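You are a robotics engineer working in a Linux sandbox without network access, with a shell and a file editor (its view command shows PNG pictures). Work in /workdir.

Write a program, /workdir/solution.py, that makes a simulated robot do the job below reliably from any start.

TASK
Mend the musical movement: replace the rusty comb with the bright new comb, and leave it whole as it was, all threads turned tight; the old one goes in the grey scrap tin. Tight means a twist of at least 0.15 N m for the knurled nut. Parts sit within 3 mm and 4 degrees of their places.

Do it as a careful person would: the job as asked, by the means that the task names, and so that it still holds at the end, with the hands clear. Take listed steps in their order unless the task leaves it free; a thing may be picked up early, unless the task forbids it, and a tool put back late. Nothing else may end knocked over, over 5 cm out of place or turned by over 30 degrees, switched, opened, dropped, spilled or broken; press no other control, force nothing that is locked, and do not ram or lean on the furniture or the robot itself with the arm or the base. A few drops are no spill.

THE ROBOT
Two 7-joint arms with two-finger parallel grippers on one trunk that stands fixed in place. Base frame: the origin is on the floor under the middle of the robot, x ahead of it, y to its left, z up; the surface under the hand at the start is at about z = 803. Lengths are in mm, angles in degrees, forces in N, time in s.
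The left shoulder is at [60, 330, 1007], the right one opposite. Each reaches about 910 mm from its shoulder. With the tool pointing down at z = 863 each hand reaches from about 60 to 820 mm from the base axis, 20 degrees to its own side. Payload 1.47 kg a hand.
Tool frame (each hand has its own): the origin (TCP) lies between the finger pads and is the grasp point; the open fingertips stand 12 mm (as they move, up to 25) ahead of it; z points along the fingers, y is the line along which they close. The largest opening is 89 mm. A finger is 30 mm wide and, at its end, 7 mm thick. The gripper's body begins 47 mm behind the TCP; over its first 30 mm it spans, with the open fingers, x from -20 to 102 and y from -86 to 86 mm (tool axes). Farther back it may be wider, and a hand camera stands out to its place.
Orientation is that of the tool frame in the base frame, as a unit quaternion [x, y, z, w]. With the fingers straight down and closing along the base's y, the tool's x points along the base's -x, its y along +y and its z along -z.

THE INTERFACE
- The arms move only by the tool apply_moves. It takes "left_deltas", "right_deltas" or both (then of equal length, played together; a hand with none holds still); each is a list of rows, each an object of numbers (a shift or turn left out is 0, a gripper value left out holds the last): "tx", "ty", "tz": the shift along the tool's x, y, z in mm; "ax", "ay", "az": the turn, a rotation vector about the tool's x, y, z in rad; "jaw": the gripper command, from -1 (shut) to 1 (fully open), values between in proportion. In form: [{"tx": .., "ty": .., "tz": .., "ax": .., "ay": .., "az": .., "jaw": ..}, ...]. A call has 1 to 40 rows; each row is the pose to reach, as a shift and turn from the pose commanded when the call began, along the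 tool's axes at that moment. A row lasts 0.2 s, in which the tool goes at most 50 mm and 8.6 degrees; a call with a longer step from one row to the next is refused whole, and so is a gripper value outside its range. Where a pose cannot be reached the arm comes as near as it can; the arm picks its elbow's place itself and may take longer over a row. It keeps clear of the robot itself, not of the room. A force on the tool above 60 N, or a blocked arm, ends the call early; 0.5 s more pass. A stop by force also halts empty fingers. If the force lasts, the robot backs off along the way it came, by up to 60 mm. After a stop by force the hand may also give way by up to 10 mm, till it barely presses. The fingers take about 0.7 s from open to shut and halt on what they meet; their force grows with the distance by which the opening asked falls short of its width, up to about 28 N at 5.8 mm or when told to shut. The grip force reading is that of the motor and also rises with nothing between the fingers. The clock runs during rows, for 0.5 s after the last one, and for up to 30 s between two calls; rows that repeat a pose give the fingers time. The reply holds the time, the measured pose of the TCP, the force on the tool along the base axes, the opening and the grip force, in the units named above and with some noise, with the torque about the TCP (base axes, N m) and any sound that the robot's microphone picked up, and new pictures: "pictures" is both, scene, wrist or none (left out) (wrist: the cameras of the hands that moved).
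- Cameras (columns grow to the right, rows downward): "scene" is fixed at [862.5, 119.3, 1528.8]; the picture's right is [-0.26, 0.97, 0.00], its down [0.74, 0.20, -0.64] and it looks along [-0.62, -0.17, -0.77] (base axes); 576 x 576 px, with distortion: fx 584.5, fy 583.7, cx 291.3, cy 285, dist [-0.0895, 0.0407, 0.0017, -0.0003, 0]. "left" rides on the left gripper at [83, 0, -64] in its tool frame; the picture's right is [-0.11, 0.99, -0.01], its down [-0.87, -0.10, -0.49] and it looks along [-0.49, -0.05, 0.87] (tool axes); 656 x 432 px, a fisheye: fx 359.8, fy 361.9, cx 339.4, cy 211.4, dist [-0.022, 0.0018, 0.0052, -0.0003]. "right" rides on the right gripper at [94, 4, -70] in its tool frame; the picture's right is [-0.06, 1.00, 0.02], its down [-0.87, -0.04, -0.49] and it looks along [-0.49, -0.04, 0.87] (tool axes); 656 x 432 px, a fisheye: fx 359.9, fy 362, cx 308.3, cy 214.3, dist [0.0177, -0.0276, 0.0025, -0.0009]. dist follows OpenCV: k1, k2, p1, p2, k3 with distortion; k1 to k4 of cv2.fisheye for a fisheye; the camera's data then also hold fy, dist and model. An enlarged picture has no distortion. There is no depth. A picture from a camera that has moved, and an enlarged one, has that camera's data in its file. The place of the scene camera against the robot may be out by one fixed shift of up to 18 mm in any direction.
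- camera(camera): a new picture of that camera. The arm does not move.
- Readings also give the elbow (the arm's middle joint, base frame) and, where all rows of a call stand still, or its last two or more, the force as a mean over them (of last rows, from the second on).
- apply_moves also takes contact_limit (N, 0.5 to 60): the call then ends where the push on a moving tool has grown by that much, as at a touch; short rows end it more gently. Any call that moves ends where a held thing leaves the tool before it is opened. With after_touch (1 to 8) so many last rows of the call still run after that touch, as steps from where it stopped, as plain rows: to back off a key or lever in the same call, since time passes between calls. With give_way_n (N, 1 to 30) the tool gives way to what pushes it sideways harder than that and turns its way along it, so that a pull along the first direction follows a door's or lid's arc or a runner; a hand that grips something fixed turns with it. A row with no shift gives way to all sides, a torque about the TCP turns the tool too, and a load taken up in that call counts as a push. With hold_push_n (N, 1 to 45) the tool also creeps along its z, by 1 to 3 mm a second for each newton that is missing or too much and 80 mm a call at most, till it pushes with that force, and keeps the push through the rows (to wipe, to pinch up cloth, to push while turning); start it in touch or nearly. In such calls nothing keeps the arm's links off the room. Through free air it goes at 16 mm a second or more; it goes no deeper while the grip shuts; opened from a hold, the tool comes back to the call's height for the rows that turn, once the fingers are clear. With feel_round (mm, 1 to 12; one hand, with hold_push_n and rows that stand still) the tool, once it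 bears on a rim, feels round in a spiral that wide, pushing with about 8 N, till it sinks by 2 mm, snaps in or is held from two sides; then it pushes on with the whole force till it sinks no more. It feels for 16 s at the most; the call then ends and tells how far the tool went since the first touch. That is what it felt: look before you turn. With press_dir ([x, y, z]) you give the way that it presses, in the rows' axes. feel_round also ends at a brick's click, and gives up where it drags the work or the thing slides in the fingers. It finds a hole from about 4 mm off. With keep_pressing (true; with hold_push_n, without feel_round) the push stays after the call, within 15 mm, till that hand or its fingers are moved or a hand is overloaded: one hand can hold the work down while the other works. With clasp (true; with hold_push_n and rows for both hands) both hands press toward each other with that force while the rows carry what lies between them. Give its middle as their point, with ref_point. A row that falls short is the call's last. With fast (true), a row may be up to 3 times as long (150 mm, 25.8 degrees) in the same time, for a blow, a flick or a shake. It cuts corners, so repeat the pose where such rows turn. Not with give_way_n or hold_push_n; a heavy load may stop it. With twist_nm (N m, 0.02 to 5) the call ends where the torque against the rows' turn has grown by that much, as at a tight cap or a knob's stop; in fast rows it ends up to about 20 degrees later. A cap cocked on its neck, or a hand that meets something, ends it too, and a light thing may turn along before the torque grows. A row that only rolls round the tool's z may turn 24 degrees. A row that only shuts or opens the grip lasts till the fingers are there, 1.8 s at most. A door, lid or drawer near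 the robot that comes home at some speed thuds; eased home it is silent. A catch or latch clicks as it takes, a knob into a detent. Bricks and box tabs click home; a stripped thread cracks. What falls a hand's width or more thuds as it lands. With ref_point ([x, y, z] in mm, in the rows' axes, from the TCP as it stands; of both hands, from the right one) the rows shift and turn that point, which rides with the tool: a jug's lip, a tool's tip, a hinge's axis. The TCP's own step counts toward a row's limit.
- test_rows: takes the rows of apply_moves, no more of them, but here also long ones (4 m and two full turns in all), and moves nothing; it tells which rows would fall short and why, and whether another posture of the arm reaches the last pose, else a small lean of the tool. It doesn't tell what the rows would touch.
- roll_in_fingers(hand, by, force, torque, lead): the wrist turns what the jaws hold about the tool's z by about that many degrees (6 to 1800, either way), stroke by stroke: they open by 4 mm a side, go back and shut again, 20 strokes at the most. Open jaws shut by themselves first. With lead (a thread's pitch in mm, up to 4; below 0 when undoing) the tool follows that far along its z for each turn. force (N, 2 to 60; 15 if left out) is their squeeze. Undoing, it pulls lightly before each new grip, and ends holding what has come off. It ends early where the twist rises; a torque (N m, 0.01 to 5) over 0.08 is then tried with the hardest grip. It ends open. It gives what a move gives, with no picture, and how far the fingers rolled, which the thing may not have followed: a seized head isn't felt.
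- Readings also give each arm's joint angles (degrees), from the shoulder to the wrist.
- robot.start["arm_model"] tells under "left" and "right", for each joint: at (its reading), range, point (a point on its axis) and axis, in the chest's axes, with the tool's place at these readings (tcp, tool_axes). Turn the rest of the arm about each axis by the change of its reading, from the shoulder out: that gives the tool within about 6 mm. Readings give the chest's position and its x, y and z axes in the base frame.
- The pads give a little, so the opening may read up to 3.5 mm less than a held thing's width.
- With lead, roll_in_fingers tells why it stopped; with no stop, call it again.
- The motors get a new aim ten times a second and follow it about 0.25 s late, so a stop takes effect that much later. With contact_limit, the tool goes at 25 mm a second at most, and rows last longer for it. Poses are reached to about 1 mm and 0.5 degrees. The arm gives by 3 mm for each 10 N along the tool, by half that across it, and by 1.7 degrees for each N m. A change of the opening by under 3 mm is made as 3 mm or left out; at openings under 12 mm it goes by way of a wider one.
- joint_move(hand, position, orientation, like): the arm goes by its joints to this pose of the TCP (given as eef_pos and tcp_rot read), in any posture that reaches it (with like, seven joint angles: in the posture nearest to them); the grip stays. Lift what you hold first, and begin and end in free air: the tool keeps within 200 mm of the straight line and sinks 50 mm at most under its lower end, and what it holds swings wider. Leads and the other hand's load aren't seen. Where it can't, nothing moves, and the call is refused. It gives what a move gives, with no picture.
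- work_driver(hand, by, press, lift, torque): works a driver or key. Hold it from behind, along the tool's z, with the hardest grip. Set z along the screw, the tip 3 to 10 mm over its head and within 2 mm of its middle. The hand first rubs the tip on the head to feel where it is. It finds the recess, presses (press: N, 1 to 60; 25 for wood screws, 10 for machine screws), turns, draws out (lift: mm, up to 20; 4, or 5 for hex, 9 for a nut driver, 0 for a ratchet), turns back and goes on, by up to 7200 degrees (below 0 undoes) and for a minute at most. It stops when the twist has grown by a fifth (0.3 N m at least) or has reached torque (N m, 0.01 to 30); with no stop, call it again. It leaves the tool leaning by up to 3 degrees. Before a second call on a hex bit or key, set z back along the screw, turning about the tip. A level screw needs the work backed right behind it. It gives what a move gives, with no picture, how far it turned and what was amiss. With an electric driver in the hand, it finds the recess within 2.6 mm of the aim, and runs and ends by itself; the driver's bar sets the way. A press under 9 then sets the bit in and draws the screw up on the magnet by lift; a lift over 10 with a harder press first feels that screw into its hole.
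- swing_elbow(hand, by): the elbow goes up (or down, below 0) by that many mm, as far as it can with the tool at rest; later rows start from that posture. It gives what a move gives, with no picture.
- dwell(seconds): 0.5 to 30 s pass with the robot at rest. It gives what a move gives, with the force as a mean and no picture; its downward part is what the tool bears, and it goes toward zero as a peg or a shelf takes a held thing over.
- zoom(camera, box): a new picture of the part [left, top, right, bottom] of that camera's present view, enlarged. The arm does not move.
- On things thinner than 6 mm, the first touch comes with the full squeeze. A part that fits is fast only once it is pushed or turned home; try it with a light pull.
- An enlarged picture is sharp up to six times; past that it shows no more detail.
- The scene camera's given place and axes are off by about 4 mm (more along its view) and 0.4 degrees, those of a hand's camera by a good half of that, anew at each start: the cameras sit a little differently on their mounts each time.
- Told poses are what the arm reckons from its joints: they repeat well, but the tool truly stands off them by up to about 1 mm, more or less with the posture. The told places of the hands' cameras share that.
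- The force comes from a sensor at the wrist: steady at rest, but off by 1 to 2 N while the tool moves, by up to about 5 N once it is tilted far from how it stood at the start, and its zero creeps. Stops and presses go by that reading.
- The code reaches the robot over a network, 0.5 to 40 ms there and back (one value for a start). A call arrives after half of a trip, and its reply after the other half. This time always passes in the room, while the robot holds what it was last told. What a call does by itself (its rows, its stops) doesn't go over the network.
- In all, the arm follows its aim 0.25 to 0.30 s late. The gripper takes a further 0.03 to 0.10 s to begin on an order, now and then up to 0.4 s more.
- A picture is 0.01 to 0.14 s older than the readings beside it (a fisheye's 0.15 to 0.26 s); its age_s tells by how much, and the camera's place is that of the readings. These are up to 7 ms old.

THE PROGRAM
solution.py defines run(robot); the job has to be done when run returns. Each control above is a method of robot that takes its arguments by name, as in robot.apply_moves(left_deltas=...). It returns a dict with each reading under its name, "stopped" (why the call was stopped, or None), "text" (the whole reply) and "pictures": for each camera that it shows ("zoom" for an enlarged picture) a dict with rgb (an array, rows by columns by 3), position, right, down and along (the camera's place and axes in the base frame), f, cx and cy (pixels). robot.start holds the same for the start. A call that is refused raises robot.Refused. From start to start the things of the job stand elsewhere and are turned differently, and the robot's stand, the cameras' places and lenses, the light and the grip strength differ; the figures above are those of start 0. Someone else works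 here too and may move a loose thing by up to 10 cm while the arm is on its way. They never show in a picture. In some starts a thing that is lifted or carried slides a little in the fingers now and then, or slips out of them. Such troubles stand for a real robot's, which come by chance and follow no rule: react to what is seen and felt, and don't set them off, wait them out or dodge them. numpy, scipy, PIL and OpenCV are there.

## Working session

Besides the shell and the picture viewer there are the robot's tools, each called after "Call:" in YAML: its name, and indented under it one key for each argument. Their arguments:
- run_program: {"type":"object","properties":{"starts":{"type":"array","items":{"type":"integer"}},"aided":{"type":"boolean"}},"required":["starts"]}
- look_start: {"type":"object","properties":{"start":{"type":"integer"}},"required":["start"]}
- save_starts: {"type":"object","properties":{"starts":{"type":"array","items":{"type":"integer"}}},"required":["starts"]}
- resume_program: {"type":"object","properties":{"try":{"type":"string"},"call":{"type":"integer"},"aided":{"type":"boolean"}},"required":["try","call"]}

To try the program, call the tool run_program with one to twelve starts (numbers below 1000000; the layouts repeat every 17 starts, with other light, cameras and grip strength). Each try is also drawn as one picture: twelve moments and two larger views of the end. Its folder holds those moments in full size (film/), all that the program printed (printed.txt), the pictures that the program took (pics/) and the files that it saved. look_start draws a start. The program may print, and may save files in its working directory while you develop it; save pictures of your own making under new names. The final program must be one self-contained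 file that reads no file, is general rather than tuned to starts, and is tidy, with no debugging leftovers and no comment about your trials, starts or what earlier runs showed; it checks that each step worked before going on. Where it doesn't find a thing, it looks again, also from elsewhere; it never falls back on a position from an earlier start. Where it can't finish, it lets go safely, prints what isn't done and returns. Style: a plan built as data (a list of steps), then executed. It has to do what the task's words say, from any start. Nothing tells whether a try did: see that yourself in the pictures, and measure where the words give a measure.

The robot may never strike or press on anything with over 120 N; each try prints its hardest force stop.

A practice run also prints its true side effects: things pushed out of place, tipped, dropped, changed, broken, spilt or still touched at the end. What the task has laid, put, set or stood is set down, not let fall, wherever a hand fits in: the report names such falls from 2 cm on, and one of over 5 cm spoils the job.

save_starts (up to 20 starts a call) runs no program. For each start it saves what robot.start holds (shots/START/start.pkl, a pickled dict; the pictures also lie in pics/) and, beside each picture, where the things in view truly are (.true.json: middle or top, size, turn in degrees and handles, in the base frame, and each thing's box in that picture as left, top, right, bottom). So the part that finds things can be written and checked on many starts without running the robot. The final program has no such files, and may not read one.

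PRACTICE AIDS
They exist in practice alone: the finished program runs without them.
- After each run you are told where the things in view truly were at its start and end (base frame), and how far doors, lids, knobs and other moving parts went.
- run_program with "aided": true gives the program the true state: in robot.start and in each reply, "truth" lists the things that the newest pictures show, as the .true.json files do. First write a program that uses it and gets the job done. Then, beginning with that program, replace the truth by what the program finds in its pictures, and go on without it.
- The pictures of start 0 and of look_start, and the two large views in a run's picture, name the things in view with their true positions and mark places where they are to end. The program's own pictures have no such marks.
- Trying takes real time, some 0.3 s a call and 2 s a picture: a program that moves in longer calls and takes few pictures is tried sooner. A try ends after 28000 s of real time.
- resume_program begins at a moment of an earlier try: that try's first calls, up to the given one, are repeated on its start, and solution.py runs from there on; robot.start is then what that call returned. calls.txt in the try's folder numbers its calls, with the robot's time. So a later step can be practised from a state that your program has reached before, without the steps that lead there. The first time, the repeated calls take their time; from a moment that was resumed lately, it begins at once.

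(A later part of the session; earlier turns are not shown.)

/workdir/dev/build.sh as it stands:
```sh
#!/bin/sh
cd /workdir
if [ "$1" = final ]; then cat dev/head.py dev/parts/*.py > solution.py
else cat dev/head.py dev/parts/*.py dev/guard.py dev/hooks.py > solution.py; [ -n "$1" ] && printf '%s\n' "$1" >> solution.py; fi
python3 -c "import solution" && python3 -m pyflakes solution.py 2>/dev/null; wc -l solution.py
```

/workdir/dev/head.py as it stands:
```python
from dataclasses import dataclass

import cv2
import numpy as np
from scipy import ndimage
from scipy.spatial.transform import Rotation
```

```bash
cd /workdir/dev; sh build.sh 'CALLS, SECS = 900, 2400'; (for k in bar comb cover; do python3 fall.py $k > fall_$k.txt 2>&1; cp v.png v_$k.png; done) > /dev/null 2>&1 &
sleep 1; echo started
```

```text
1625 solution.py
started
```

Call:
run_program:
  starts: [170,171,172,173,174,175,176,177,178,179,180,181]
  aided: true

```text
start 170: the program ran to its end; ended at 856 s after 472 calls; force stops 0; side effects: none; picture: runs/021_start170/film.png
truly, at the start (base frame, mm): bright new comb middle [331.0, -24.0, 808.0], turned -134.0 degrees; brass clamp bar middle [527.0, 48.0, 857.0], turned -136.0 degrees; clear dust cover middle [543.0, 31.0, 865.0], turned -136.0 degrees; knurled nut middle [546.0, 66.0, 867.0], turned -136.0 degrees; knurled nut middle [508.0, 29.0, 867.0], turned -136.0 degrees; rusty comb middle [534.0, 41.0, 847.0], turned -136.0 degrees; scrap tin top [407.0, -115.0, 807.0], turned -156.0 degrees; musical movement middle [543.0, 31.0, 837.0], turned -136.0 degrees; grey scrap tin middle [407.0, -115.0, 814.0], turned -156.0 degrees; lighter trigger middle [528.0, -201.0, 833.0], slid to -0.0 (shut 0.0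, open 3.0); long gas lighter middle [507.0, -224.0, 815.0], turned -132.0 degrees; candle snuffer middle [593.0, -287.0, 821.0], turned -123.0 degrees; plant jug middle [719.0, -94.0, 863.0], turned -83.0 degrees
truly, at the end (base frame, mm): bright new comb middle [532.0, 44.0, 847.0], turned -137.0 degrees; brass clamp bar middle [526.0, 51.0, 857.0], turned -137.0 degrees; clear dust cover middle [543.0, 34.0, 865.0], turned -136.0 degrees; knurled nut middle [545.0, 69.0, 867.0], turned 148.0 degrees; knurled nut middle [507.0, 32.0, 867.0], turned 125.0 degrees; rusty comb middle [410.0, -118.0, 812.0], turned -158.0 degrees; scrap tin top [407.0, -115.0, 807.0], turned -156.0 degrees; pillar candle middle [617.0, -389.0, 840.0], turned -149.0 degrees
truly, parts that move: lighter trigger slides from 0 (shut) to 3 (open) mm: -0 at the start, -0 to -0 on the way, -0 at the end; music box crank turns from 0 (shut) to 360 (open) degrees: -0 at the start, -0 to -0 on the way, -0 at the end; music box lid turns from 0 (shut) to 100 (open) degrees: -0 at the start, -0 to -0 on the way, -0 at the end; typewriter P key slides from 0 (shut) to 12 (open) mm: -0 at the start, -0 to -0 on the way, -0 at the end; typewriter stop key slides from 0 (shut) to 12 (open) mm: -0 at the start, -0 to -0 on the way, -0 at the end; typewriter L key slides from 0 (shut) to 12 (open) mm: -0 at the start, -0 to -0 on the way, -0 at the end
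The movement is mended.

start 171: the program ran to its end; ended at 902 s after 477 calls; force stops 0; side effects: none; picture: runs/021_start171/film.png
truly, at the start (base frame, mm): bright new comb middle [590.0, -138.0, 806.0], turned 130.0 degrees; brass clamp bar middle [597.0, 102.0, 856.0], turned -78.0 degrees; clear dust cover middle [621.0, 107.0, 865.0], turned -78.0 degrees; knurled nut middle [591.0, 129.0, 867.0], turned -78.0 degrees; knurled nut middle [603.0, 75.0, 868.0], turned -1.0 degrees; rusty comb middle [607.0, 104.0, 846.0], turned -78.0 degrees; scrap tin top [683.0, -64.0, 804.0], turned -80.0 degrees; musical movement middle [621.0, 107.0, 836.0], turned -78.0 degrees; plant jug middle [783.0, 133.0, 861.0], turned 54.0 degrees; music box lid middle [791.0, 276.0, 877.0], turned to -0.0 degrees (shut 0.0, open 100.0); grey scrap tin middle [683.0, -64.0, 811.0], turned -80.0 degrees; walnut music box middle [793.0, 279.0, 836.0], turned -25.0 degrees
truly, at the end (base frame, mm): bright new comb middle [606.0, 105.0, 846.0], turned -78.0 degrees; brass clamp bar middle [596.0, 102.0, 856.0], turned -78.0 degrees; clear dust cover middle [619.0, 107.0, 865.0], turned -78.0 degrees; knurled nut middle [589.0, 129.0, 867.0], turned 9.0 degrees; knurled nut middle [601.0, 75.0, 867.0], turned 107.0 degrees; rusty comb middle [682.0, -61.0, 810.0], turned -80.0 degrees; scrap tin top [683.0, -64.0, 804.0], turned -80.0 degrees
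truly, parts that move: music box lid turns from 0 (shut) to 100 (open) degrees: -0 at the start, -0 to -0 on the way, -0 at the end; lighter trigger slides from 0 (shut) to 3 (open) mm: -0 at the start, -0 to -0 on the way, -0 at the end; music box crank turns from 0 (shut) to 360 (open) degrees: -0 at the start, -0 to -0 on the way, -0 at the end; typewriter stop key slides from 0 (shut) to 11 (open) mm: -0 at the start, -0 to -0 on the way, -0 at the end; typewriter P key slides from 0 (shut) to 11 (open) mm: -0 at the start, -0 to -0 on the way, -0 at the end; typewriter L key slides from 0 (shut) to 11 (open) mm: -0 at the start, -0 to -0 on the way, -0 at the end; typewriter 0 key slides from 0 (shut) to 11 (open) mm: -0 at the start, -0 to -0 on the way, -0 at the end; typewriter comma key slides from 0 (shut) to 11 (open) mm: -0 at the start, -0 to -0 on the way, -0 at the end
The movement is mended.

start 172: the program ran to its end; ended at 982 s after 532 calls; force stops 0; side effects: none; picture: runs/021_start172/film.png
truly, at the start (base frame, mm): bright new comb middle [497.0, 59.0, 811.0], turned -177.0 degrees; brass clamp bar middle [539.0, -29.0, 859.0], turned -179.0 degrees; clear dust cover middle [539.0, -52.0, 867.0], turned -179.0 degrees; knurled nut middle [564.0, -28.0, 871.0], turned -59.0 degrees; knurled nut middle [513.0, -29.0, 869.0], turned -179.0 degrees; rusty comb middle [539.0, -38.0, 849.0], turned -179.0 degrees; scrap tin top [345.0, -70.0, 810.0], turned -172.0 degrees; lighter trigger middle [384.0, -237.0, 836.0], slid to -0.0 (shut 0.0, open 3.0); long gas lighter middle [352.0, -237.0, 818.0], turned -180.0 degrees; candle snuffer middle [403.0, -325.0, 825.0], turned -173.0 degrees; plant jug middle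 [603.0, -230.0, 866.0], turned -77.0 degrees; pillar candle middle [522.0, -407.0, 855.0], turned 180.0 degrees; grey scrap tin middle [345.0, -70.0, 816.0], turned -172.0 degrees; music box crank middle [615.0, -291.0, 830.0], turned to -0.0 degrees (shut 0.0, open 360.0); musical movement middle [539.0, -52.0, 839.0], turned -179.0 degrees; pillar candle middle [334.0, -512.0, 842.0], turned -119.0 degrees
truly, at the end (base frame, mm): bright new comb middle [536.0, -40.0, 849.0], turned -178.0 degrees; brass clamp bar middle [536.0, -30.0, 859.0], turned -178.0 degrees; clear dust cover middle [536.0, -53.0, 867.0], turned -177.0 degrees; knurled nut middle [561.0, -29.0, 869.0], turned 134.0 degrees; knurled nut middle [510.0, -31.0, 869.0], turned -4.0 degrees; rusty comb middle [345.0, -72.0, 815.0], turned -170.0 degrees; scrap tin top [345.0, -70.0, 810.0], turned -172.0 degrees; pillar candle middle [334.0, -512.0, 842.0], turned -119.0 degrees; candle snuffer middle [403.0, -325.0, 825.0], turned -173.0 degrees; pillar candle middle [522.0, -407.0, 855.0], turned 180.0 degrees; lighter trigger middle [384.0, -237.0, 836.0], slid to -0.0 (shut 0.0, open 3.0); long gas lighter middle [352.0, -237.0, 818.0], turned -180.0 degrees
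truly, parts that move: lighter trigger slides from 0 (shut) to 3 (open) mm: -0 at the start, -0 to -0 on the way, -0 at the end; music box crank turns from 0 (shut) to 360 (open) degrees: -0 at the start, -0 to -0 on the way, -0 at the end; music box lid turns from 0 (shut) to 100 (open) degrees: -0 at the start, -0 to -0 on the way, -0 at the end; typewriter stop key slides from 0 (shut) to 11 (open) mm: -0 at the start, -0 to -0 on the way, -0 at the end; typewriter P key slides from 0 (shut) to 11 (open) mm: -0 at the start, -0 to -0 on the way, -0 at the end; typewriter L key slides from 0 (shut) to 11 (open) mm: -0 at the start, -0 to -0 on the way, -0 at the end; typewriter 0 key slides from 0 (shut) to 11 (open) mm: -0 at the start, -0 to -0 on the way, -0 at the end; typewriter comma key slides from 0 (shut) to 11 (open) mm: -0 at the start, -0 to -0 on the way, -0 at the end
tighten the first nut: the first nut does not come tight
The movement is mended.

start 173: the program ran to its end; ended at 429 s after 225 calls; force stops 0; side effects: none; picture: runs/021_start173/film.png
truly, at the start (base frame, mm): bright new comb middle [357.0, -69.0, 805.0], turned 51.0 degrees; brass clamp bar middle [554.0, -139.0, 854.0], turned -173.0 degrees; clear dust cover middle [557.0, -163.0, 862.0], turned -173.0 degrees; knurled nut middle [581.0, -136.0, 865.0], turned 121.0 degrees; knurled nut middle [528.0, -142.0, 864.0], turned -173.0 degrees; rusty comb middle [555.0, -149.0, 844.0], turned -173.0 degrees; scrap tin top [351.0, -179.0, 803.0], turned 173.0 degrees; plant jug middle [553.0, -383.0, 859.0], turned -75.0 degrees; candle snuffer middle [361.0, -436.0, 818.0], turned 147.0 degrees; lighter trigger middle [381.0, -290.0, 829.0],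 slid to -0.0 (shut 0.0, open 3.0); long gas lighter middle [351.0, -282.0, 811.0], turned 166.0 degrees; pillar candle middle [360.0, -555.0, 847.0], turned -162.0 degrees; pillar candle middle [277.0, -550.0, 837.0], turned -152.0 degrees; music box crank middle [641.0, -418.0, 823.0], turned to -0.0 degrees (shut 0.0, open 360.0); grey scrap tin middle [351.0, -179.0, 810.0], turned 173.0 degrees; musical movement middle [557.0, -163.0, 834.0], turned -173.0 degrees
truly, at the end (base frame, mm): bright new comb middle [357.0, -69.0, 805.0], turned 51.0 degrees; brass clamp bar middle [425.0, -90.0, 803.0], turned -5.0 degrees; clear dust cover middle [761.0, -252.0, 840.0], turned 163.0 degrees; knurled nut middle [690.0, -132.0, 806.0], turned -108.0 degrees; knurled nut middle [504.0, -65.0, 806.0], turned -103.0 degrees; rusty comb middle [351.0, -177.0, 809.0], turned 173.0 degrees; scrap tin top [353.0, -178.0, 803.0], turned 173.0 degrees; pillar candle middle [360.0, -555.0, 847.0], turned -162.0 degrees; pillar candle middle [277.0, -550.0, 837.0], turned -152.0 degrees; candle snuffer middle [361.0, -436.0, 818.0], turned 147.0 degrees; lighter trigger middle [381.0, -290.0, 829.0], slid to -0.0 (shut 0.0, open 3.0); long gas lighter middle [351.0, -282.0, 811.0], turned 166.0 degrees; plant jug middle [553.0, -383.0, 859.0], turned -75.0 degrees; grey scrap tin middle [353.0, -178.0, 810.0], turned 173.0 degrees
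truly, parts that move: lighter trigger slides from 0 (shut) to 3 (open) mm: -0 at the start, -0 to -0 on the way, -0 at the end; music box crank turns from 0 (shut) to 360 (open) degrees: -0 at the start, -0 to -0 on the way, -0 at the end; music box lid turns from 0 (shut) to 100 (open) degrees: -0 at the start, -0 to -0 on the way, -0 at the end; typewriter stop key slides from 0 (shut) to 12 (open) mm: -0 at the start, -0 to -0 on the way, -0 at the end; typewriter comma key slides from 0 (shut) to 12 (open) mm: -0 at the start, -0 to -0 on the way, -0 at the end
fit the new comb: the left arm was stopped: the arm fell short
fit the new comb: the left arm was stopped: the arm fell short
fit the new comb: the fingers met something on their way to the new comb
Not done: fit the new comb; put the clamp bar back; put the second nut on its stud; tighten the second nut; put the first nut on its stud; tighten the first nut; put the cover back; take the hands away

start 174: the program ran to its end; ended at 923 s after 498 calls; force stops 0; side effects: none; picture: runs/021_start174/film.png
truly, at the start (base frame, mm): bright new comb middle [636.0, -98.0, 801.0], turned 4.0 degrees; brass clamp bar middle [597.0, -190.0, 851.0], turned 152.0 degrees; clear dust cover middle [586.0, -211.0, 860.0], turned 152.0 degrees; knurled nut middle [622.0, -202.0, 863.0], turned 38.0 degrees; knurled nut middle [573.0, -177.0, 862.0], turned 152.0 degrees; rusty comb middle [592.0, -199.0, 841.0], turned 152.0 degrees; scrap tin top [374.0, -134.0, 798.0], turned 169.0 degrees; lighter trigger middle [383.0, -301.0, 825.0], slid to -0.0 (shut 0.0, open 3.0); long gas lighter middle [352.0, -295.0, 807.0], turned 168.0 degrees; candle snuffer middle [381.0, -403.0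, 812.0], turned 141.0 degrees; plant jug middle [540.0, -418.0, 855.0], turned -115.0 degrees; grey scrap tin middle [374.0, -134.0, 805.0], turned 169.0 degrees; musical movement middle [586.0, -211.0, 830.0], turned 152.0 degrees; pillar candle middle [361.0, -545.0, 845.0], turned 143.0 degrees; music box crank middle [580.0, -478.0, 818.0], turned to -0.0 degrees (shut 0.0, open 360.0)
truly, at the end (base frame, mm): bright new comb middle [592.0, -197.0, 841.0], turned 153.0 degrees; brass clamp bar middle [596.0, -187.0, 851.0], turned 153.0 degrees; clear dust cover middle [584.0, -210.0, 860.0], turned 153.0 degrees; knurled nut middle [621.0, -201.0, 861.0], turned 5.0 degrees; knurled nut middle [571.0, -176.0, 861.0], turned 68.0 degrees; rusty comb middle [374.0, -136.0, 804.0], turned 169.0 degrees; scrap tin top [374.0, -134.0, 798.0], turned 169.0 degrees; pillar candle middle [361.0, -545.0, 845.0], turned 143.0 degrees; lighter trigger middle [383.0, -301.0, 825.0], slid to -0.0 (shut 0.0, open 3.0); candle snuffer middle [381.0, -403.0, 812.0], turned 141.0 degrees; pillar candle middle [250.0, -592.0, 828.0], turned 141.0 degrees; long gas lighter middle [352.0, -295.0, 807.0], turned 168.0 degrees; plant jug middle [540.0, -418.0, 855.0], turned -115.0 degrees; music box crank middle [580.0, -478.0, 818.0], turned to -0.0 degrees (shut 0.0, open 360.0)
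truly, parts that move: lighter trigger slides from 0 (shut) to 3 (open) mm: -0 at the start, -0 to -0 on the way, -0 at the end; music box crank turns from 0 (shut) to 360 (open) degrees: -0 at the start, -0 to -0 on the way, -0 at the end; music box lid turns from 0 (shut) to 100 (open) degrees: -0 at the start, -0 to -0 on the way, -0 at the end; typewriter carriage slides from 0 (shut) to 137 (open) mm: 0 at the start, 0 to 0 on the way, 0 at the end; typewriter 0 key slides from 0 (shut) to 12 (open) mm: -0 at the start, -0 to -0 on the way, -0 at the end; typewriter P key slides from 0 (shut) to 12 (open) mm: -0 at the start, -0 to -0 on the way, -0 at the end; typewriter 9 key slides from 0 (shut) to 12 (open) mm: -0 at the start, -0 to -0 on the way, -0 at the end; typewriter O key slides from 0 (shut) to 12 (open) mm: -0 at the start, -0 to -0 on the way, -0 at the end
tighten the first nut: the first nut does not come tight
The movement is mended.

start 175: the program ran to its end; ended at 1004 s after 565 calls; force stops 0; side effects: none; picture: runs/021_start175/film.png
truly, at the start (base frame, mm): bright new comb middle [559.0, 122.0, 812.0], turned -136.0 degrees; brass clamp bar middle [596.0, 23.0, 862.0], turned -135.0 degrees; clear dust cover middle [614.0, 6.0, 870.0], turned -135.0 degrees; knurled nut middle [615.0, 43.0, 872.0], turned -135.0 degrees; knurled nut middle [577.0, 4.0, 873.0], turned 69.0 degrees; rusty comb middle [604.0, 16.0, 852.0], turned -135.0 degrees; scrap tin top [469.0, -141.0, 810.0], turned 133.0 degrees; grey scrap tin middle [469.0, -141.0, 817.0], turned 133.0 degrees; lighter trigger middle [575.0, -235.0, 837.0], slid to -0.0 (shut 0.0, open 3.0); musical movement middle [614.0, 6.0, 841.0],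 turned -135.0 degrees; long gas lighter middle [554.0, -259.0, 818.0], turned -131.0 degrees; plant jug middle [749.0, -128.0, 867.0], turned -61.0 degrees
truly, at the end (base frame, mm): bright new comb middle [604.0, 19.0, 852.0], turned -135.0 degrees; brass clamp bar middle [597.0, 26.0, 862.0], turned -135.0 degrees; clear dust cover middle [615.0, 8.0, 870.0], turned -135.0 degrees; knurled nut middle [616.0, 45.0, 872.0], turned 167.0 degrees; knurled nut middle [577.0, 6.0, 872.0], turned 170.0 degrees; rusty comb middle [474.0, -135.0, 816.0], turned -47.0 degrees; scrap tin top [472.0, -139.0, 810.0], turned 133.0 degrees
truly, parts that move: lighter trigger slides from 0 (shut) to 3 (open) mm: -0 at the start, -0 to -0 on the way, -0 at the end; music box lid turns from 0 (shut) to 100 (open) degrees: -0 at the start, -0 to -0 on the way, -0 at the end; music box crank turns from 0 (shut) to 360 (open) degrees: -0 at the start, -0 to -0 on the way, -0 at the end; typewriter stop key slides from 0 (shut) to 11 (open) mm: -0 at the start, -0 to -0 on the way, -0 at the end; typewriter comma key slides from 0 (shut) to 11 (open) mm: -0 at the start, -0 to -0 on the way, -0 at the end; typewriter L key slides from 0 (shut) to 11 (open) mm: -0 at the start, -0 to -0 on the way, -0 at the end; typewriter M key slides from 0 (shut) to 11 (open) mm: -0 at the start, -0 to -0 on the way, -0 at the end; typewriter P key slides from 0 (shut) to 11 (open) mm: -0 at the start, -0 to -0 on the way, -0 at the end
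fit the new comb: the new comb slipped out of the fingers
The movement is mended.

start 176: the program ran to its end; ended at 626 s after 301 calls; force stops 0; side effects: none; picture: runs/021_start176/film.png
truly, at the start (base frame, mm): bright new comb middle [373.0, 141.0, 803.0], turned -92.0 degrees; brass clamp bar middle [571.0, 115.0, 853.0], turned -158.0 degrees; clear dust cover middle [580.0, 92.0, 861.0], turned -158.0 degrees; knurled nut middle [596.0, 125.0, 865.0], turned -167.0 degrees; knurled nut middle [545.0, 105.0, 864.0], turned 68.0 degrees; rusty comb middle [574.0, 105.0, 843.0], turned -158.0 degrees; scrap tin top [385.0, 13.0, 801.0], turned 175.0 degrees; lighter trigger middle [437.0, -72.0, 827.0], slid to -0.0 (shut 0.0, open 3.0); long gas lighter middle [406.0, -79.0, 809.0], turned -168.0 degrees; grey scrap tin middle [385.0, 13.0, 808.0], turned 175.0 degrees; candle snuffer middle [475.0, -221.0, 816.0], turned -158.0 degrees; plant jug middle [605.0, -67.0, 857.0], turned -99.0 degrees; musical movement middle [580.0, 92.0, 832.0], turned -158.0 degrees; pillar candle middle [530.0, -296.0, 851.0], turned -155.0 degrees; music box crank middle [679.0, -208.0, 821.0], turned to -0.0 degrees (shut 0.0, open 360.0); pillar candle middle [442.0, -428.0, 832.0], turned -133.0 degrees
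truly, at the end (base frame, mm): bright new comb middle [373.0, 141.0, 803.0], turned -92.0 degrees; brass clamp bar middle [569.0, 113.0, 853.0], turned -157.0 degrees; clear dust cover middle [792.0, 120.0, 839.0], turned -158.0 degrees; knurled nut middle [565.0, -23.0, 804.0], turned 75.0 degrees; knurled nut middle [432.0, 107.0, 804.0], turned -17.0 degrees; rusty comb middle [573.0, 104.0, 843.0], turned -157.0 degrees; scrap tin top [385.0, 13.0, 801.0], turned 175.0 degrees; pillar candle middle [442.0, -428.0, 832.0], turned -133.0 degrees; pillar candle middle [530.0, -296.0, 851.0], turned -155.0 degrees; candle snuffer middle [475.0, -221.0, 816.0], turned -158.0 degrees
truly, parts that move: lighter trigger slides from 0 (shut) to 3 (open) mm: -0 at the start, -0 to -0 on the way, -0 at the end; music box crank turns from 0 (shut) to 360 (open) degrees: -0 at the start, -0 to -0 on the way, -0 at the end; music box lid turns from 0 (shut) to 100 (open) degrees: -0 at the start, -0 to -0 on the way, -0 at the end; typewriter space bar slides from 0 (shut) to 10 (open) mm: -0 at the start, -0 to -0 on the way, -0 at the end; typewriter V key slides from 0 (shut) to 12 (open) mm: -0 at the start, -0 to -0 on the way, -0 at the end; typewriter B key slides from 0 (shut) to 12 (open) mm: -0 at the start, -0 to -0 on the way, -0 at the end
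set the second nut aside: the second nut slipped out of the fingers
set the second nut aside: the second nut is not seen under the fingers
set the second nut aside: the second nut is not seen under the fingers
Not done: set the second nut aside; take off the clamp bar; put the rusty comb in the tin; fit the new comb; put the clamp bar back; put the second nut on its stud; tighten the second nut; put the first nut on its stud; tighten the first nut; put the cover back; take the hands away

start 177: the program ran to its end; ended at 921 s after 487 calls; force stops 0; side effects: none; picture: runs/021_start177/film.png
truly, at the start (base frame, mm): bright new comb middle [508.0, -32.0, 806.0], turned -118.0 degrees; brass clamp bar middle [643.0, 77.0, 856.0], turned -113.0 degrees; clear dust cover middle [665.0, 67.0, 865.0], turned -113.0 degrees; knurled nut middle [654.0, 102.0, 867.0], turned -180.0 degrees; knurled nut middle [633.0, 52.0, 867.0], turned -113.0 degrees; rusty comb middle [652.0, 73.0, 846.0], turned -113.0 degrees; scrap tin top [587.0, -126.0, 804.0], turned 46.0 degrees; grey scrap tin middle [587.0, -126.0, 811.0], turned 46.0 degrees; lighter trigger middle [722.0, -191.0, 831.0], slid to -0.0 (shut 0.0, open 3.0); long gas lighter middle [701.0, -214.0, 813.0], turned -132.0 degrees; musical movement middle [665.0, 67.0, 836.0], turned -113.0 degrees
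truly, at the end (base frame, mm): bright new comb middle [652.0, 73.0, 846.0], turned -113.0 degrees; brass clamp bar middle [643.0, 78.0, 856.0], turned -113.0 degrees; clear dust cover middle [666.0, 69.0, 865.0], turned -113.0 degrees; knurled nut middle [653.0, 103.0, 867.0], turned 173.0 degrees; knurled nut middle [632.0, 53.0, 867.0], turned -143.0 degrees; rusty comb middle [585.0, -122.0, 810.0], turned -134.0 degrees; scrap tin top [586.0, -125.0, 804.0], turned 46.0 degrees
truly, parts that move: lighter trigger slides from 0 (shut) to 3 (open) mm: -0 at the start, -0 to -0 on the way, -0 at the end; music box crank turns from 0 (shut) to 360 (open) degrees: -0 at the start, -0 to -0 on the way, -0 at the end; music box lid turns from 0 (shut) to 100 (open) degrees: -0 at the start, -0 to -0 on the way, -0 at the end; typewriter stop key slides from 0 (shut) to 12 (open) mm: -0 at the start, -0 to -0 on the way, -0 at the end; typewriter comma key slides from 0 (shut) to 12 (open) mm: -0 at the start, -0 to -0 on the way, -0 at the end; typewriter L key slides from 0 (shut) to 12 (open) mm: -0 at the start, -0 to -0 on the way, -0 at the end; typewriter M key slides from 0 (shut) to 12 (open) mm: -0 at the start, -0 to -0 on the way, -0 at the end
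The movement is mended.

start 178: the program ran to its end; ended at 276 s after 105 calls; force stops 0; side effects: none; picture: runs/021_start178/film.png
truly, at the start (base frame, mm): bright new comb middle [448.0, 48.0, 813.0], turned 7.0 degrees; brass clamp bar middle [675.0, 58.0, 862.0], turned -156.0 degrees; clear dust cover middle [685.0, 36.0, 871.0], turned -156.0 degrees; knurled nut middle [700.0, 69.0, 873.0], turned -156.0 degrees; knurled nut middle [651.0, 47.0, 873.0], turned 174.0 degrees; rusty comb middle [679.0, 49.0, 853.0], turned -156.0 degrees; scrap tin top [506.0, -73.0, 811.0], turned -171.0 degrees; lighter trigger middle [521.0, -193.0, 837.0], slid to -0.0 (shut 0.0, open 3.0); grey scrap tin middle [506.0, -73.0, 818.0], turned -171.0 degrees; long gas lighter middle [489.0, -198.0, 819.0], turned -170.0 degrees
truly, at the end (base frame, mm): bright new comb middle [448.0, 48.0, 813.0], turned 7.0 degrees; brass clamp bar middle [675.0, 58.0, 862.0], turned -156.0 degrees; clear dust cover middle [685.0, 36.0, 871.0], turned -156.0 degrees; knurled nut middle [700.0, 69.0, 873.0], turned -156.0 degrees; knurled nut middle [651.0, 47.0, 873.0], turned 174.0 degrees; rusty comb middle [679.0, 49.0, 853.0], turned -156.0 degrees; scrap tin top [506.0, -73.0, 811.0], turned -171.0 degrees; lighter trigger middle [521.0, -193.0, 837.0], slid to -0.0 (shut 0.0, open 3.0)
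truly, parts that move: lighter trigger slides from 0 (shut) to 3 (open) mm: -0 at the start, -0 to -0 on the way, -0 at the end; music box crank turns from 0 (shut) to 360 (open) degrees: -0 at the start, -0 to -0 on the way, -0 at the end; music box lid turns from 0 (shut) to 100 (open) degrees: -0 at the start, -0 to -0 on the way, -0 at the end
take off the cover: the cover is not seen under the fingers
take off the cover: the cover is not seen under the fingers
take off the cover: the cover is not seen under the fingers
Not done: take off the cover; undo the first nut; set the first nut aside; undo the second nut; set the second nut aside; take off the clamp bar; put the rusty comb in the tin; fit the new comb; put the clamp bar back; put the second nut on its stud; tighten the second nut; put the first nut on its stud; tighten the first nut; put the cover back; take the hands away

start 179: the program ran to its end; ended at 286 s after 138 calls; force stops 0; side effects: movement base was pushed out of place; picture: runs/021_start179/film.png
truly, at the start (base frame, mm): bright new comb middle [327.0, 55.0, 808.0], turned 160.0 degrees; brass clamp bar middle [553.0, 13.0, 855.0], turned -174.0 degrees; clear dust cover middle [556.0, -10.0, 864.0], turned -174.0 degrees; knurled nut middle [579.0, 16.0, 865.0], turned -174.0 degrees; knurled nut middle [527.0, 10.0, 866.0], turned -14.0 degrees; rusty comb middle [554.0, 3.0, 846.0], turned -174.0 degrees; scrap tin top [347.0, -52.0, 806.0], turned 179.0 degrees; lighter trigger middle [382.0, -181.0, 832.0], slid to -0.0 (shut 0.0, open 3.0); long gas lighter middle [351.0, -182.0, 814.0], turned -178.0 degrees; grey scrap tin middle [347.0, -52.0, 812.0], turned 179.0 degrees; plant jug middle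 [551.0, -213.0, 862.0], turned -105.0 degrees; candle snuffer middle [369.0, -257.0, 820.0], turned 177.0 degrees; pillar candle middle [365.0, -353.0, 849.0], turned -158.0 degrees; musical movement middle [556.0, -10.0, 836.0], turned -174.0 degrees; music box crank middle [606.0, -288.0, 826.0], turned to -0.0 degrees (shut 0.0, open 360.0); pillar candle middle [336.0, -447.0, 835.0], turned 158.0 degrees
truly, at the end (base frame, mm): bright new comb middle [327.0, 55.0, 808.0], turned 160.0 degrees; brass clamp bar middle [624.0, -30.0, 855.0], turned -47.0 degrees; clear dust cover middle [807.0, -100.0, 842.0], turned -175.0 degrees; knurled nut middle [607.0, -11.0, 865.0], turned -119.0 degrees; knurled nut middle [700.0, 47.0, 808.0], turned -114.0 degrees; rusty comb middle [632.0, -23.0, 846.0], turned -46.0 degrees; scrap tin top [347.0, -52.0, 806.0], turned 179.0 degrees; pillar candle middle [365.0, -353.0, 849.0], turned -158.0 degrees; pillar candle middle [336.0, -447.0, 835.0], turned 158.0 degrees; candle snuffer middle [369.0, -257.0, 820.0], turned 177.0 degrees; lighter trigger middle [382.0, -181.0, 832.0], slid to -0.0 (shut 0.0, open 3.0); long gas lighter middle [351.0, -182.0, 814.0], turned -178.0 degrees; plant jug middle [551.0, -213.0, 862.0], turned -105.0 degrees
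truly, parts that move: lighter trigger slides from 0 (shut) to 3 (open) mm: -0 at the start, -0 to -0 on the way, -0 at the end; music box crank turns from 0 (shut) to 360 (open) degrees: -0 at the start, -0 to -0 on the way, -0 at the end; music box lid turns from 0 (shut) to 100 (open) degrees: -0 at the start, -0 to -0 on the way, -0 at the end; typewriter 0 key slides from 0 (shut) to 11 (open) mm: -0 at the start, -0 to -0 on the way, -0 at the end; typewriter P key slides from 0 (shut) to 11 (open) mm: -0 at the start, -0 to -0 on the way, -0 at the end; typewriter 9 key slides from 0 (shut) to 11 (open) mm: -0 at the start, -0 to -0 on the way, -0 at the end; typewriter stop key slides from 0 (shut) to 11 (open) mm: -0 at the start, -0 to -0 on the way, -0 at the end; typewriter L key slides from 0 (shut) to 11 (open) mm: -0 at the start, -0 to -0 on the way, -0 at the end
undo the second nut: the fingers did not close on the second nut
undo the second nut: the second nut is not seen in its place
undo the second nut: the second nut is not seen in its place
Not done: undo the second nut; set the second nut aside; take off the clamp bar; put the rusty comb in the tin; fit the new comb; put the clamp bar back; put the second nut on its stud; tighten the second nut; put the first nut on its stud; tighten the first nut; put the cover back; take the hands away

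start 180: the program ran to its end; ended at 929 s after 495 calls; force stops 0; side effects: none; picture: runs/021_start180/film.png
truly, at the start (base frame, mm): bright new comb middle [413.0, -7.0, 805.0], turned 157.0 degrees; brass clamp bar middle [563.0, -53.0, 853.0], turned 165.0 degrees; clear dust cover middle [557.0, -76.0, 861.0], turned 165.0 degrees; knurled nut middle [588.0, -60.0, 864.0], turned -91.0 degrees; knurled nut middle [537.0, -47.0, 864.0], turned -33.0 degrees; rusty comb middle [560.0, -63.0, 843.0], turned 165.0 degrees; scrap tin top [362.0, -106.0, 803.0], turned 169.0 degrees; lighter trigger middle [381.0, -238.0, 830.0], slid to -0.0 (shut 0.0, open 3.0); plant jug middle [546.0, -282.0, 860.0], turned -108.0 degrees; long gas lighter middle [351.0, -228.0, 812.0], turned 162.0 degrees; pillar candle middle [407.0, -431.0, 850.0], turned 144.0 degrees; candle snuffer middle [358.0, -334.0, 819.0], turned 162.0 degrees; grey scrap tin middle [362.0, -106.0, 810.0], turned 169.0 degrees; pillar candle middle [284.0, -477.0, 834.0], turned 132.0 degrees; music box crank middle [589.0, -438.0, 824.0], turned to -0.0 degrees (shut 0.0, open 360.0); music box lid middle [695.0, -381.0, 879.0], turned to -0.0 degrees (shut 0.0, open 100.0)
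truly, at the end (base frame, mm): bright new comb middle [560.0, -62.0, 843.0], turned 166.0 degrees; brass clamp bar middle [562.0, -51.0, 853.0], turned 166.0 degrees; clear dust cover middle [556.0, -75.0, 861.0], turned 166.0 degrees; knurled nut middle [587.0, -58.0, 863.0], turned -12.0 degrees; knurled nut middle [537.0, -45.0, 863.0], turned -120.0 degrees; rusty comb middle [365.0, -109.0, 809.0], turned 154.0 degrees; scrap tin top [362.0, -106.0, 803.0], turned 169.0 degrees; pillar candle middle [407.0, -431.0, 850.0], turned 144.0 degrees; pillar candle middle [284.0, -477.0, 834.0], turned 132.0 degrees; candle snuffer middle [358.0, -334.0, 819.0], turned 162.0 degrees; lighter trigger middle [381.0, -238.0, 830.0], slid to -0.0 (shut 0.0, open 3.0); long gas lighter middle [351.0, -228.0, 812.0], turned 162.0 degrees; plant jug middle [546.0, -282.0, 860.0], turned -108.0 degrees; music box crank middle [589.0, -438.0, 824.0], turned to -0.0 degrees (shut 0.0, open 360.0)
truly, parts that move: lighter trigger slides from 0 (shut) to 3 (open) mm: -0 at the start, -0 to -0 on the way, -0 at the end; music box crank turns from 0 (shut) to 360 (open) degrees: -0 at the start, -0 to -0 on the way, -0 at the end; music box lid turns from 0 (shut) to 100 (open) degrees: -0 at the start, -0 to -0 on the way, -0 at the end; typewriter stop key slides from 0 (shut) to 11 (open) mm: -0 at the start, -0 to -0 on the way, -0 at the end; typewriter comma key slides from 0 (shut) to 11 (open) mm: -0 at the start, -0 to -0 on the way, -0 at the end; typewriter L key slides from 0 (shut) to 11 (open) mm: -0 at the start, -0 to -0 on the way, -0 at the end; typewriter M key slides from 0 (shut) to 11 (open) mm: -0 at the start, -0 to -0 on the way, -0 at the end; typewriter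 P key slides from 0 (shut) to 11 (open) mm: -0 at the start, -0 to -0 on the way, -0 at the end
The movement is mended.

start 181: the program ran to its end; ended at 854 s after 470 calls; force stops 0; side effects: none; picture: runs/021_start181/film.png
truly, at the start (base frame, mm): bright new comb middle [384.0, 65.0, 800.0], turned -129.0 degrees; brass clamp bar middle [566.0, -21.0, 849.0], turned -167.0 degrees; clear dust cover middle [571.0, -44.0, 857.0], turned -167.0 degrees; knurled nut middle [591.0, -15.0, 860.0], turned 79.0 degrees; knurled nut middle [540.0, -27.0, 860.0], turned -21.0 degrees; rusty comb middle [568.0, -30.0, 839.0], turned -167.0 degrees; scrap tin top [371.0, -43.0, 799.0], turned 163.0 degrees; lighter trigger middle [390.0, -149.0, 825.0], slid to -0.0 (shut 0.0, open 3.0); long gas lighter middle [359.0, -143.0, 807.0], turned 169.0 degrees; grey scrap tin middle [371.0, -43.0, 805.0], turned 163.0 degrees; candle snuffer middle [378.0, -333.0, 813.0], turned -157.0 degrees; plant jug middle [575.0, -209.0, 855.0], turned -106.0 degrees; pillar candle middle [395.0, -433.0, 842.0], turned 151.0 degrees; musical movement middle [571.0, -44.0, 829.0], turned -167.0 degrees; pillar candle middle [330.0, -486.0, 828.0], turned -156.0 degrees; music box crank middle [627.0, -344.0, 820.0], turned to -0.0 degrees (shut 0.0, open 360.0)
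truly, at the end (base frame, mm): bright new comb middle [568.0, -30.0, 839.0], turned -167.0 degrees; brass clamp bar middle [566.0, -20.0, 849.0], turned -167.0 degrees; clear dust cover middle [571.0, -44.0, 857.0], turned -167.0 degrees; knurled nut middle [591.0, -15.0, 859.0], turned -175.0 degrees; knurled nut middle [539.0, -27.0, 859.0], turned -171.0 degrees; rusty comb middle [378.0, -38.0, 804.0], turned 165.0 degrees; scrap tin top [373.0, -39.0, 799.0], turned 163.0 degrees; pillar candle middle [395.0, -433.0, 842.0], turned 151.0 degrees; pillar candle middle [330.0, -486.0, 828.0], turned -156.0 degrees; candle snuffer middle [378.0, -333.0, 813.0], turned -157.0 degrees; lighter trigger middle [390.0, -149.0, 825.0], slid to -0.0 (shut 0.0, open 3.0)
truly, parts that move: lighter trigger slides from 0 (shut) to 3 (open) mm: -0 at the start, -0 to -0 on the way, -0 at the end; music box crank turns from 0 (shut) to 360 (open) degrees: -0 at the start, -0 to -0 on the way, -0 at the end; music box lid turns from 0 (shut) to 100 (open) degrees: -0 at the start, -0 to -0 on the way, -0 at the end; typewriter carriage slides from 0 (shut) to 145 (open) mm: 0 at the start, 0 to 0 on the way, 0 at the end; typewriter 0 key slides from 0 (shut) to 12 (open) mm: -0 at the start, -0 to -0 on the way, -0 at the end; typewriter P key slides from 0 (shut) to 12 (open) mm: -0 at the start, -0 to -0 on the way, -0 at the end
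The movement is mended.
```

```bash
cd /workdir/runs
echo == 179; grep -n -A14 'STEP undo the second' 021_start179/log.txt | cut -c1-200; awk '/# undo the second/{f=1} f' 021_start179/moves.txt | head -30 | cut -c1-220; echo == 178; head -24 021_start178/log.txt | cut -c1-200
```

```text
== 179
27:100 STEP undo the second nut t 217.2 real 378 cpu 44
28-103   see movement True 0.86 (554.9 -9.8 801.6 y-173.7 t0.0) hue -1.10  ERR 0.1 -0.2 -0.4 y0 T0
29-103   see second nut True 0.92 0.93 0.18 0.16 (578.4 16.4 859.0 y-173.7 t0.0) hue -1.16 local (0.0 -0.0 0.4 y0.0 t0.0) ERR 0.4 -0.5 0.0 y0 T0
30-106   grip second nut left 22.0 w 22.2 roll -132 tilt 0 stretch 545 dz 0.1
31-116 TROUBLE the fingers did not close on the second nut
32-122   see movement False 0.15 (554.9 -9.8 801.6 y-173.7 t0.0) hue -0.77  ERR 81.5 -27.9 -0.4 y-128 T0
33-127   see movement True 0.64 0.73 (641.3 -12.3 801.6 y133.8 t0.0) hue -1.11  ERR 0.7 0.4 -0.4 y180 T0
34-130   see movement True 0.69 (640.2 -12.3 801.6 y133.8 t0.0) hue -1.22  ERR -0.5 -0.9 -0.4 y180 T0
35-130   see second nut False 0.28 0.39 0.39 0.29 (675.3 -15.0 859.0 y133.8 t0.0) hue -0.50 local (0.0 -0.0 0.4 y0.0 t0.0) ERR -14.0 67.0 0.0 y-107 T0
36-130 TROUBLE the second nut is not seen in its place
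37-136   see movement True 0.47 0.69 (640.4 -12.3 801.6 y133.8 t0.0) hue -1.24  ERR -0.5 -0.7 -0.4 y180 T0
38-136   see second nut False 0.33 0.37 0.38 0.29 (675.5 -15.0 859.0 y133.8 t0.0) hue -0.53 local (0.0 -0.0 0.4 y0.0 t0.0) ERR -14.0 67.2 0.0 y-107 T0
39-136 TROUBLE the second nut is not seen in its place
40-136 STEP let go t 277.2 real 442 cpu 50
41-138 END t 286.3 real 448 cpu 50
# undo the second nut
101 left t 218.1 real 379 rows 1 {} p [684.4, 17.0, 857.4] F [0.2, 0.0, -0.3] M [0.03, 0.04, 0.0] open 34.6 J [19.3, 56.1, 15.1, 51.7, -12.6, 73.1, -50.8]  
102 left t 222.2 real 381 rows 18 {} p [578.8, 16.0, 907.7] F [0.5, -0.2, -0.3] M [0.03, 0.08, 0.0] open 34.6 J [6.0, 33.2, 33.0, 86.7, -19.1, 65.7, -120.6]  
104 left t 224.2 real 387 rows 3 {} p [578.8, 16.0, 907.7] F [0.4, -0.1, -0.2] M [0.02, 0.06, -0.01] open 34.6 J [6.0, 33.2, 33.0, 86.6, -19.1, 65.7, -120.6]  
105 left t 226.9 real 388 rows 11 {'contact_limit': 4} p [578.6, 16.3, 887.1] F [0.2, -0.2, -0.1] M [0.03, 0.04, -0.01] open 34.6 J [6.1, 34.3, 32.5, 88.5, -19.9, 62.9, -120.0]  
106 left t 228.1 real 390 rows 1 {} p [578.5, 16.2, 887.1] F [-0.6, 1.0, 0.6] M [-0.16, -0.02, 0.04] open 22.0 J [6.1, 34.3, 32.5, 88.5, -19.9, 62.9, -120.0]  
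107 left t 229.2 real 392 rows 3 {} p [578.5, 16.2, 887.1] F [-2.4, 1.6, 5.4] M [0.24, 0.13, -0.03] open 22.0 J [6.1, 34.3, 32.5, 88.5, -19.9, 62.9, -120.0]  
108 left t 231.3 real 395 rows 8 {} p [579.2, 18.9, 889.1] F [-3.0, 4.4, 8.1] M [0.11, 0.15, -0.26] open 22.3 J [12.3, 32.4, 24.0, 88.4, -14.6, 62.5, -76.0]  
109 left t 232.4 real 397 rows 3 {} p [579.2, 18.9, 889.0] F [-2.2, 4.2, 3.6] M [0.03, -0.16, -0.14] open 22.3 J [12.4, 32.4, 23.9, 88.3, -14.6, 62.6, -75.6]  
110 left t 234.9 real 402 rows 10 {} p [578.7, 17.3, 888.0] F [-0.3, 1.2, 1.0] M [0.08, -0.06, -0.31] open 22.0 J [41.0, 30.9, -12.6, 88.6, 7.3, 61.4, 127.2]  
111 left t 235.9 real 404 rows 7 {'contact_limit': 3} p [578.7, 17.3, 888.0] F [2.0, -0.1, -1.2] M [0.0, 0.06, 0.06] open 22.0 J [41.0, 30.8, -12.6, 88.8, 7.3, 61.3, 127.4] stopped in row 2 (left hand): the force on the 
112 left t 237.0 real 406 rows 3 {} p [578.6, 17.2, 887.9] F [1.7, 2.4, -0.4] M [0.05, 0.22, -0.04] open 22.0 J [41.1, 30.9, -12.6, 88.6, 7.2, 61.5, 127.5]  
113 left t 237.9 real 407 rows 1 {} p [577.9, 15.2, 887.7] F [0.2, -0.2, -0.3] M [0.04, 0.04, -0.01] open 31.0 J [41.2, 31.0, -12.5, 88.5, 7.2, 61.5, 127.7]  
114 left t 241.0 real 410 rows 13 {} p [578.5, 15.4, 888.1] F [0.1, -0.1, -0.4] M [0.03, 0.03, -0.02] open 31.0 J [5.8, 34.6, 33.0, 88.1, -20.2, 63.3, -120.0]  
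115 left t 241.9 real 411 rows 2 {} p [578.7, 16.7, 887.0] F [0.3, -0.3, -0.3] M [0.05, 0.06, -0.01] open 31.0 J [5.7, 34.5, 32.9, 88.4, -20.2, 63.1, -120.0]  
116 left t 243.1 real 412 rows 1 {} p [578.7, 16.7, 887.0] F [0.2, -0.1, -0.6] M [0.02, 0.03, -0.02] open 0.0 J [5.7, 34.5, 32.9, 88.4, -20.2, 63.1, -120.0]  
117 left t 244.2 real 413 rows 1 {} p [578.6, 16.9, 887.0] F [-0.1, 0.4, -0.5] M [0.06, 0.07, -0.01] open 33.5 J [5.7, 34.5, 32.9, 88.4, -20.2, 63.1, -120.0]  
118 left t 246.1 real 414 rows 7 {} p [577.9, 16.5, 908.2] F [0.1, -0.1, -0.5] M [0.02, 0.03, -0.01] open 33.8 J [5.6, 33.2, 33.5, 86.8, -19.3, 65.8, -120.5]  
119 right t 246.8 real 415 rows 1 {} p [299.8, -419.9, 1152.8] F [0.0, -0.3, 0.0] M [0.04, 0.01, -0.01] open 38.5 J [-25.2, -39.4, 2.5, 119.9, 1.8, 99.5, -102.2]  
120 left t 247.5 real 415 rows 1 {} p [577.9, 16.5, 908.3] F [0.1, -0.2, -0.5] M [0.04, 0.02, -0.01] open 33.8 J [5.6, 33.2, 33.5, 86.8, -19.3, 65.8, -120.5]  
121 left t 249.4 real 417 rows 7 {} p [577.9, 16.5, 908.3] F [0.1, -0.2, -0.5] M [0.05, 0.02, -0.01] open 33.8 J [5.6, 33.2, 33.5, 86.8, -19.3, 65.8, -120.5]  
123 left t 251.8 real 420 rows 5 {} p [577.9, 16.5, 992.6] F [0.2, 0.0, -0.5] M [0.0, 0.04, -0.01] open 33.8 J [6.5, 30.4, 34.7, 76.6, -17.1, 78.0, -122.2]  
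124 left t 256.4 real 422 rows 20 {} p [299.4, 420.4, 1153.0] F [0.4, 0.0, -0.3] M [0.01, 0.06, -0.02] open 33.8 J [-31.0, -39.8, 5.7, 119.9, 3.9, 99.6, -105.6]  
126 right t 262.0 real 426 rows 11 {} p [521.4, -36.6, 996.1] F [0.5, -0.1, -1.1] M [0.05, 0.02, 0.07] open 38.5 J [22.9, -4.0, 9.4, 128.6, 2.2, 25.5, -2.1]  
128 right t 264.7 real 431 rows 1 {} p [521.5, -36.6, 996.4] F [0.6, 0.2, -1.1] M [0.0, 0.03, 0.05] open 34.6 J [22.9, -4.0, 9.4, 128.5, 2.2, 25.6, -2.1]  
129 right t 270.2 real 434 rows 25 {} p [676.7, -14.7, 908.2] F [0.0, -0.4, 0.1] M [0.06, -0.01, 0.0] open 34.6 J [30.5, 53.4, -7.7, 47.1, 6.3, 79.9, 129.9]  
131 left t 271.9 real 437 rows 1 {} p [299.6, 420.2, 1152.9] F [0.4, 0.0, -0.6] M [0.01, 0.06, -0.01] open 33.8 J [-31.0, -39.7, 5.7, 119.9, 3.9, 99.6, -105.6]  
132 right t 272.6 real 437 rows 1 {} p [676.7, -14.7, 908.3] F [-0.1, -0.2, -0.1] M [0.03, -0.01, -0.01] open 34.6 J [30.5, 53.4, -7.7, 47.1, 6.3, 79.9, 129.9]  
133 right t 274.5 real 439 rows 7 {} p [676.7, -14.7, 908.2] F [0.0, 0.0, 0.2] M [0.01, 0.0, 0.0] open 34.6 J [30.5, 53.4, -7.7, 47.1, 6.3, 79.9, 129.9]  
134 right t 275.2 real 439 rows 1 {} p [676.7, -14.7, 908.3] F [-0.1, -0.1, 0.0] M [0.03, -0.01, 0.0] open 34.6 J [30.5, 53.4, -7.7, 47.1, 6.3, 79.9, 129.9]  
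== 178
0 STEP find the things on the table t 0.0 real 0 cpu 0
11   lens left [-2.75 -1.43  0.86]
22   lens right [-0.21  1.47 -0.16]
22   discover scrap tin True (507.3 -69.6 803.0 y9.3 t0.0)
22   discover new comb True (450.7 37.8 803.0 y6.1 t0.0)
22   discover movement True (686.0 37.2 808.5 y-155.3 t0.0)
22 STEP feel the height of the table t 34.4 real 79 cpu 21
29 STEP measure the movement t 72.6 real 100 cpu 22
31   measure True ['0.71', '0.86', '0.81', '0.67'] 1.0151612755367823 (684.7 36.7 807.3 y-156.1 t0.0)
31 STEP take off the cover t 78.6 real 187 cpu 36
34   see movement True 0.57 (672.5 31.4 807.3 y-156.1 t0.0) hue -0.71  ERR 1.4 -13.2 0.3 y-0 T0
34   see cover True 0.51 (672.7 31.3 829.4 y-156.2 t0.0) hue -0.87 local (-0.1 0.2 -0.0 y-0.0 t0.0) ERR 1.5 -13.1 0.4 y-0 T0
37   see movement True 0.80 (684.4 36.5 807.3 y-156.0 t0.0) hue -0.81  ERR -0.7 0.3 0.3 y0 T0
37   see cover True 0.75 (685.0 36.6 829.4 y-156.0 t0.0) hue -1.16 local (-0.6 0.1 -0.0 y-0.0 t0.0) ERR -0.2 0.6 0.4 y0 T0
43   see movement True 0.55 (672.9 31.5 807.3 y-156.1 t0.0) hue -0.67  ERR 1.5 -12.8 0.3 y-0 T0
43   see cover True 0.53 (673.4 32.0 829.4 y-156.1 t0.0) hue -0.91 local (-0.6 -0.3 -0.0 y-0.0 t0.0) ERR 1.2 -12.3 0.4 y-0 T0
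46   see movement True 0.81 (684.7 36.2 807.3 y-156.1 t0.0) hue -0.82  ERR -0.4 0.1 0.3 y-0 T0
46   see cover True 0.75 (685.4 36.4 829.4 y-155.9 t0.0) hue -1.18 local (-0.8 0.1 -0.0 y0.2 t0.0) ERR 0.3 0.5 0.4 y0 T0
52   see movement True 0.57 (673.1 31.5 807.3 y-156.1 t0.0) hue -0.74  ERR 1.4 -12.6 0.3 y-0 T0
52   see cover True 0.51 (673.5 31.4 829.4 y-156.1 t0.0) hue -0.88 local (-0.3 0.2 -0.0 y-0.1 t0.0) ERR 1.6 -12.3 0.4 y-0 T0
55   see movement True 0.78 (684.7 36.5 807.3 y-156.1 t0.0) hue -0.82  ERR -0.4 0.4 0.3 y-0 T0
55   see cover True 0.74 (685.3 36.7 829.4 y-156.1 t0.0) hue -1.16 local (-0.5 0.0 -0.0 y-0.0 t0.0) ERR 0.1 0.7 0.4 y-0 T0
55 TROUBLE the cover is not seen under the fingers
64   see movement True 0.55 (673.0 31.0 807.3 y-156.1 t0.0) hue -0.68  ERR 2.0 -12.9 0.3 y-0 T0
```

```bash
cd /workdir/dev; cat fall_bar.txt fall_comb.txt fall_cover.txt
```

```text
119 204 clamp bar  7s 0.85 tilt 2 next 0.58 err 1.6 T0 off 27
125 197 clamp bar  7s 0.83 tilt 0 next 0.45 err 0.2 T0 off 22
128 194 clamp bar  8s 0.88 tilt 1 next 0.49
130 190 clamp bar  8s 0.56 tilt 41 next 0.51 err 904.4 T176 off 205
131 192 clamp bar  7s 0.77 tilt 1 next 0.64 err 1.0 T0 off 69
133 202 clamp bar  7s 0.56 tilt 14 next 0.44
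134 232 clamp bar  7s 0.82 tilt 6 next 0.53 err 1.5 T180 off 68
137 216 clamp bar  6s 0.86 tilt 1 next 0.51
119 225 rusty comb 13s 0.71 tilt 60 next 0.59 err 1.1 T121 off 37
119 244 new comb   12s 0.82 tilt 9 next 0.64 err 1.1 T12 off 48
125 215 rusty comb 10s 0.76 tilt 1 next 0.64 err 0.4 T0 off 72
125 235 new comb   11s 0.64 tilt 85 next 0.38
128 215 rusty comb 12s 0.70 tilt 60 next 0.47
128 236 new comb   12s 0.53 tilt 108 next 0.50
130 211 rusty comb 11s 0.85 tilt 13 next 0.77 err 0.6 T13 off 21
130 233 new comb   10s 0.87 tilt 178 next 0.79 err 1.3 T180 off 66
131 210 rusty comb 25s 0.75 tilt 16 next 0.73 err 1.3 T17 off 40
131 229 new comb   24s 0.84 tilt 12 next 0.64 err 1.7 T13 off 34
133 220 rusty comb 97s 0.43 tilt 108 next 0.42
133 241 new comb   88s 0.67 tilt 33 next 0.49
134 250 rusty comb 147s 0.87 tilt 34 next 0.68 err 0.5 T34 off 38
134 270 new comb   135s 0.63 tilt 90 next 0.54 err 2.7 T90 off 90
137 237 rusty comb 80s 0.74 tilt 59 next 0.55
137 255 new comb   78s 0.77 tilt 10 next 0.61
119 266 cover      34s 0.55 tilt 24 next 0.39 err 3.2 T24 off 34
128 257 cover      34s 0.68 tilt 20 next 0.44
130 251 cover      7s 0.29 tilt 30 next 0.28 err 226.9 T150 off 196
131 248 cover      9s 0.65 tilt 20 next 0.39 err 4.1 T19 off 88
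133 262 cover      13s 0.69 tilt 19 next 0.40
134 288 cover      12s 0.29 tilt 7 next 0.28 err 221.8 T150 off 183
137 276 cover      7s 0.60 tilt 17 next 0.37
```

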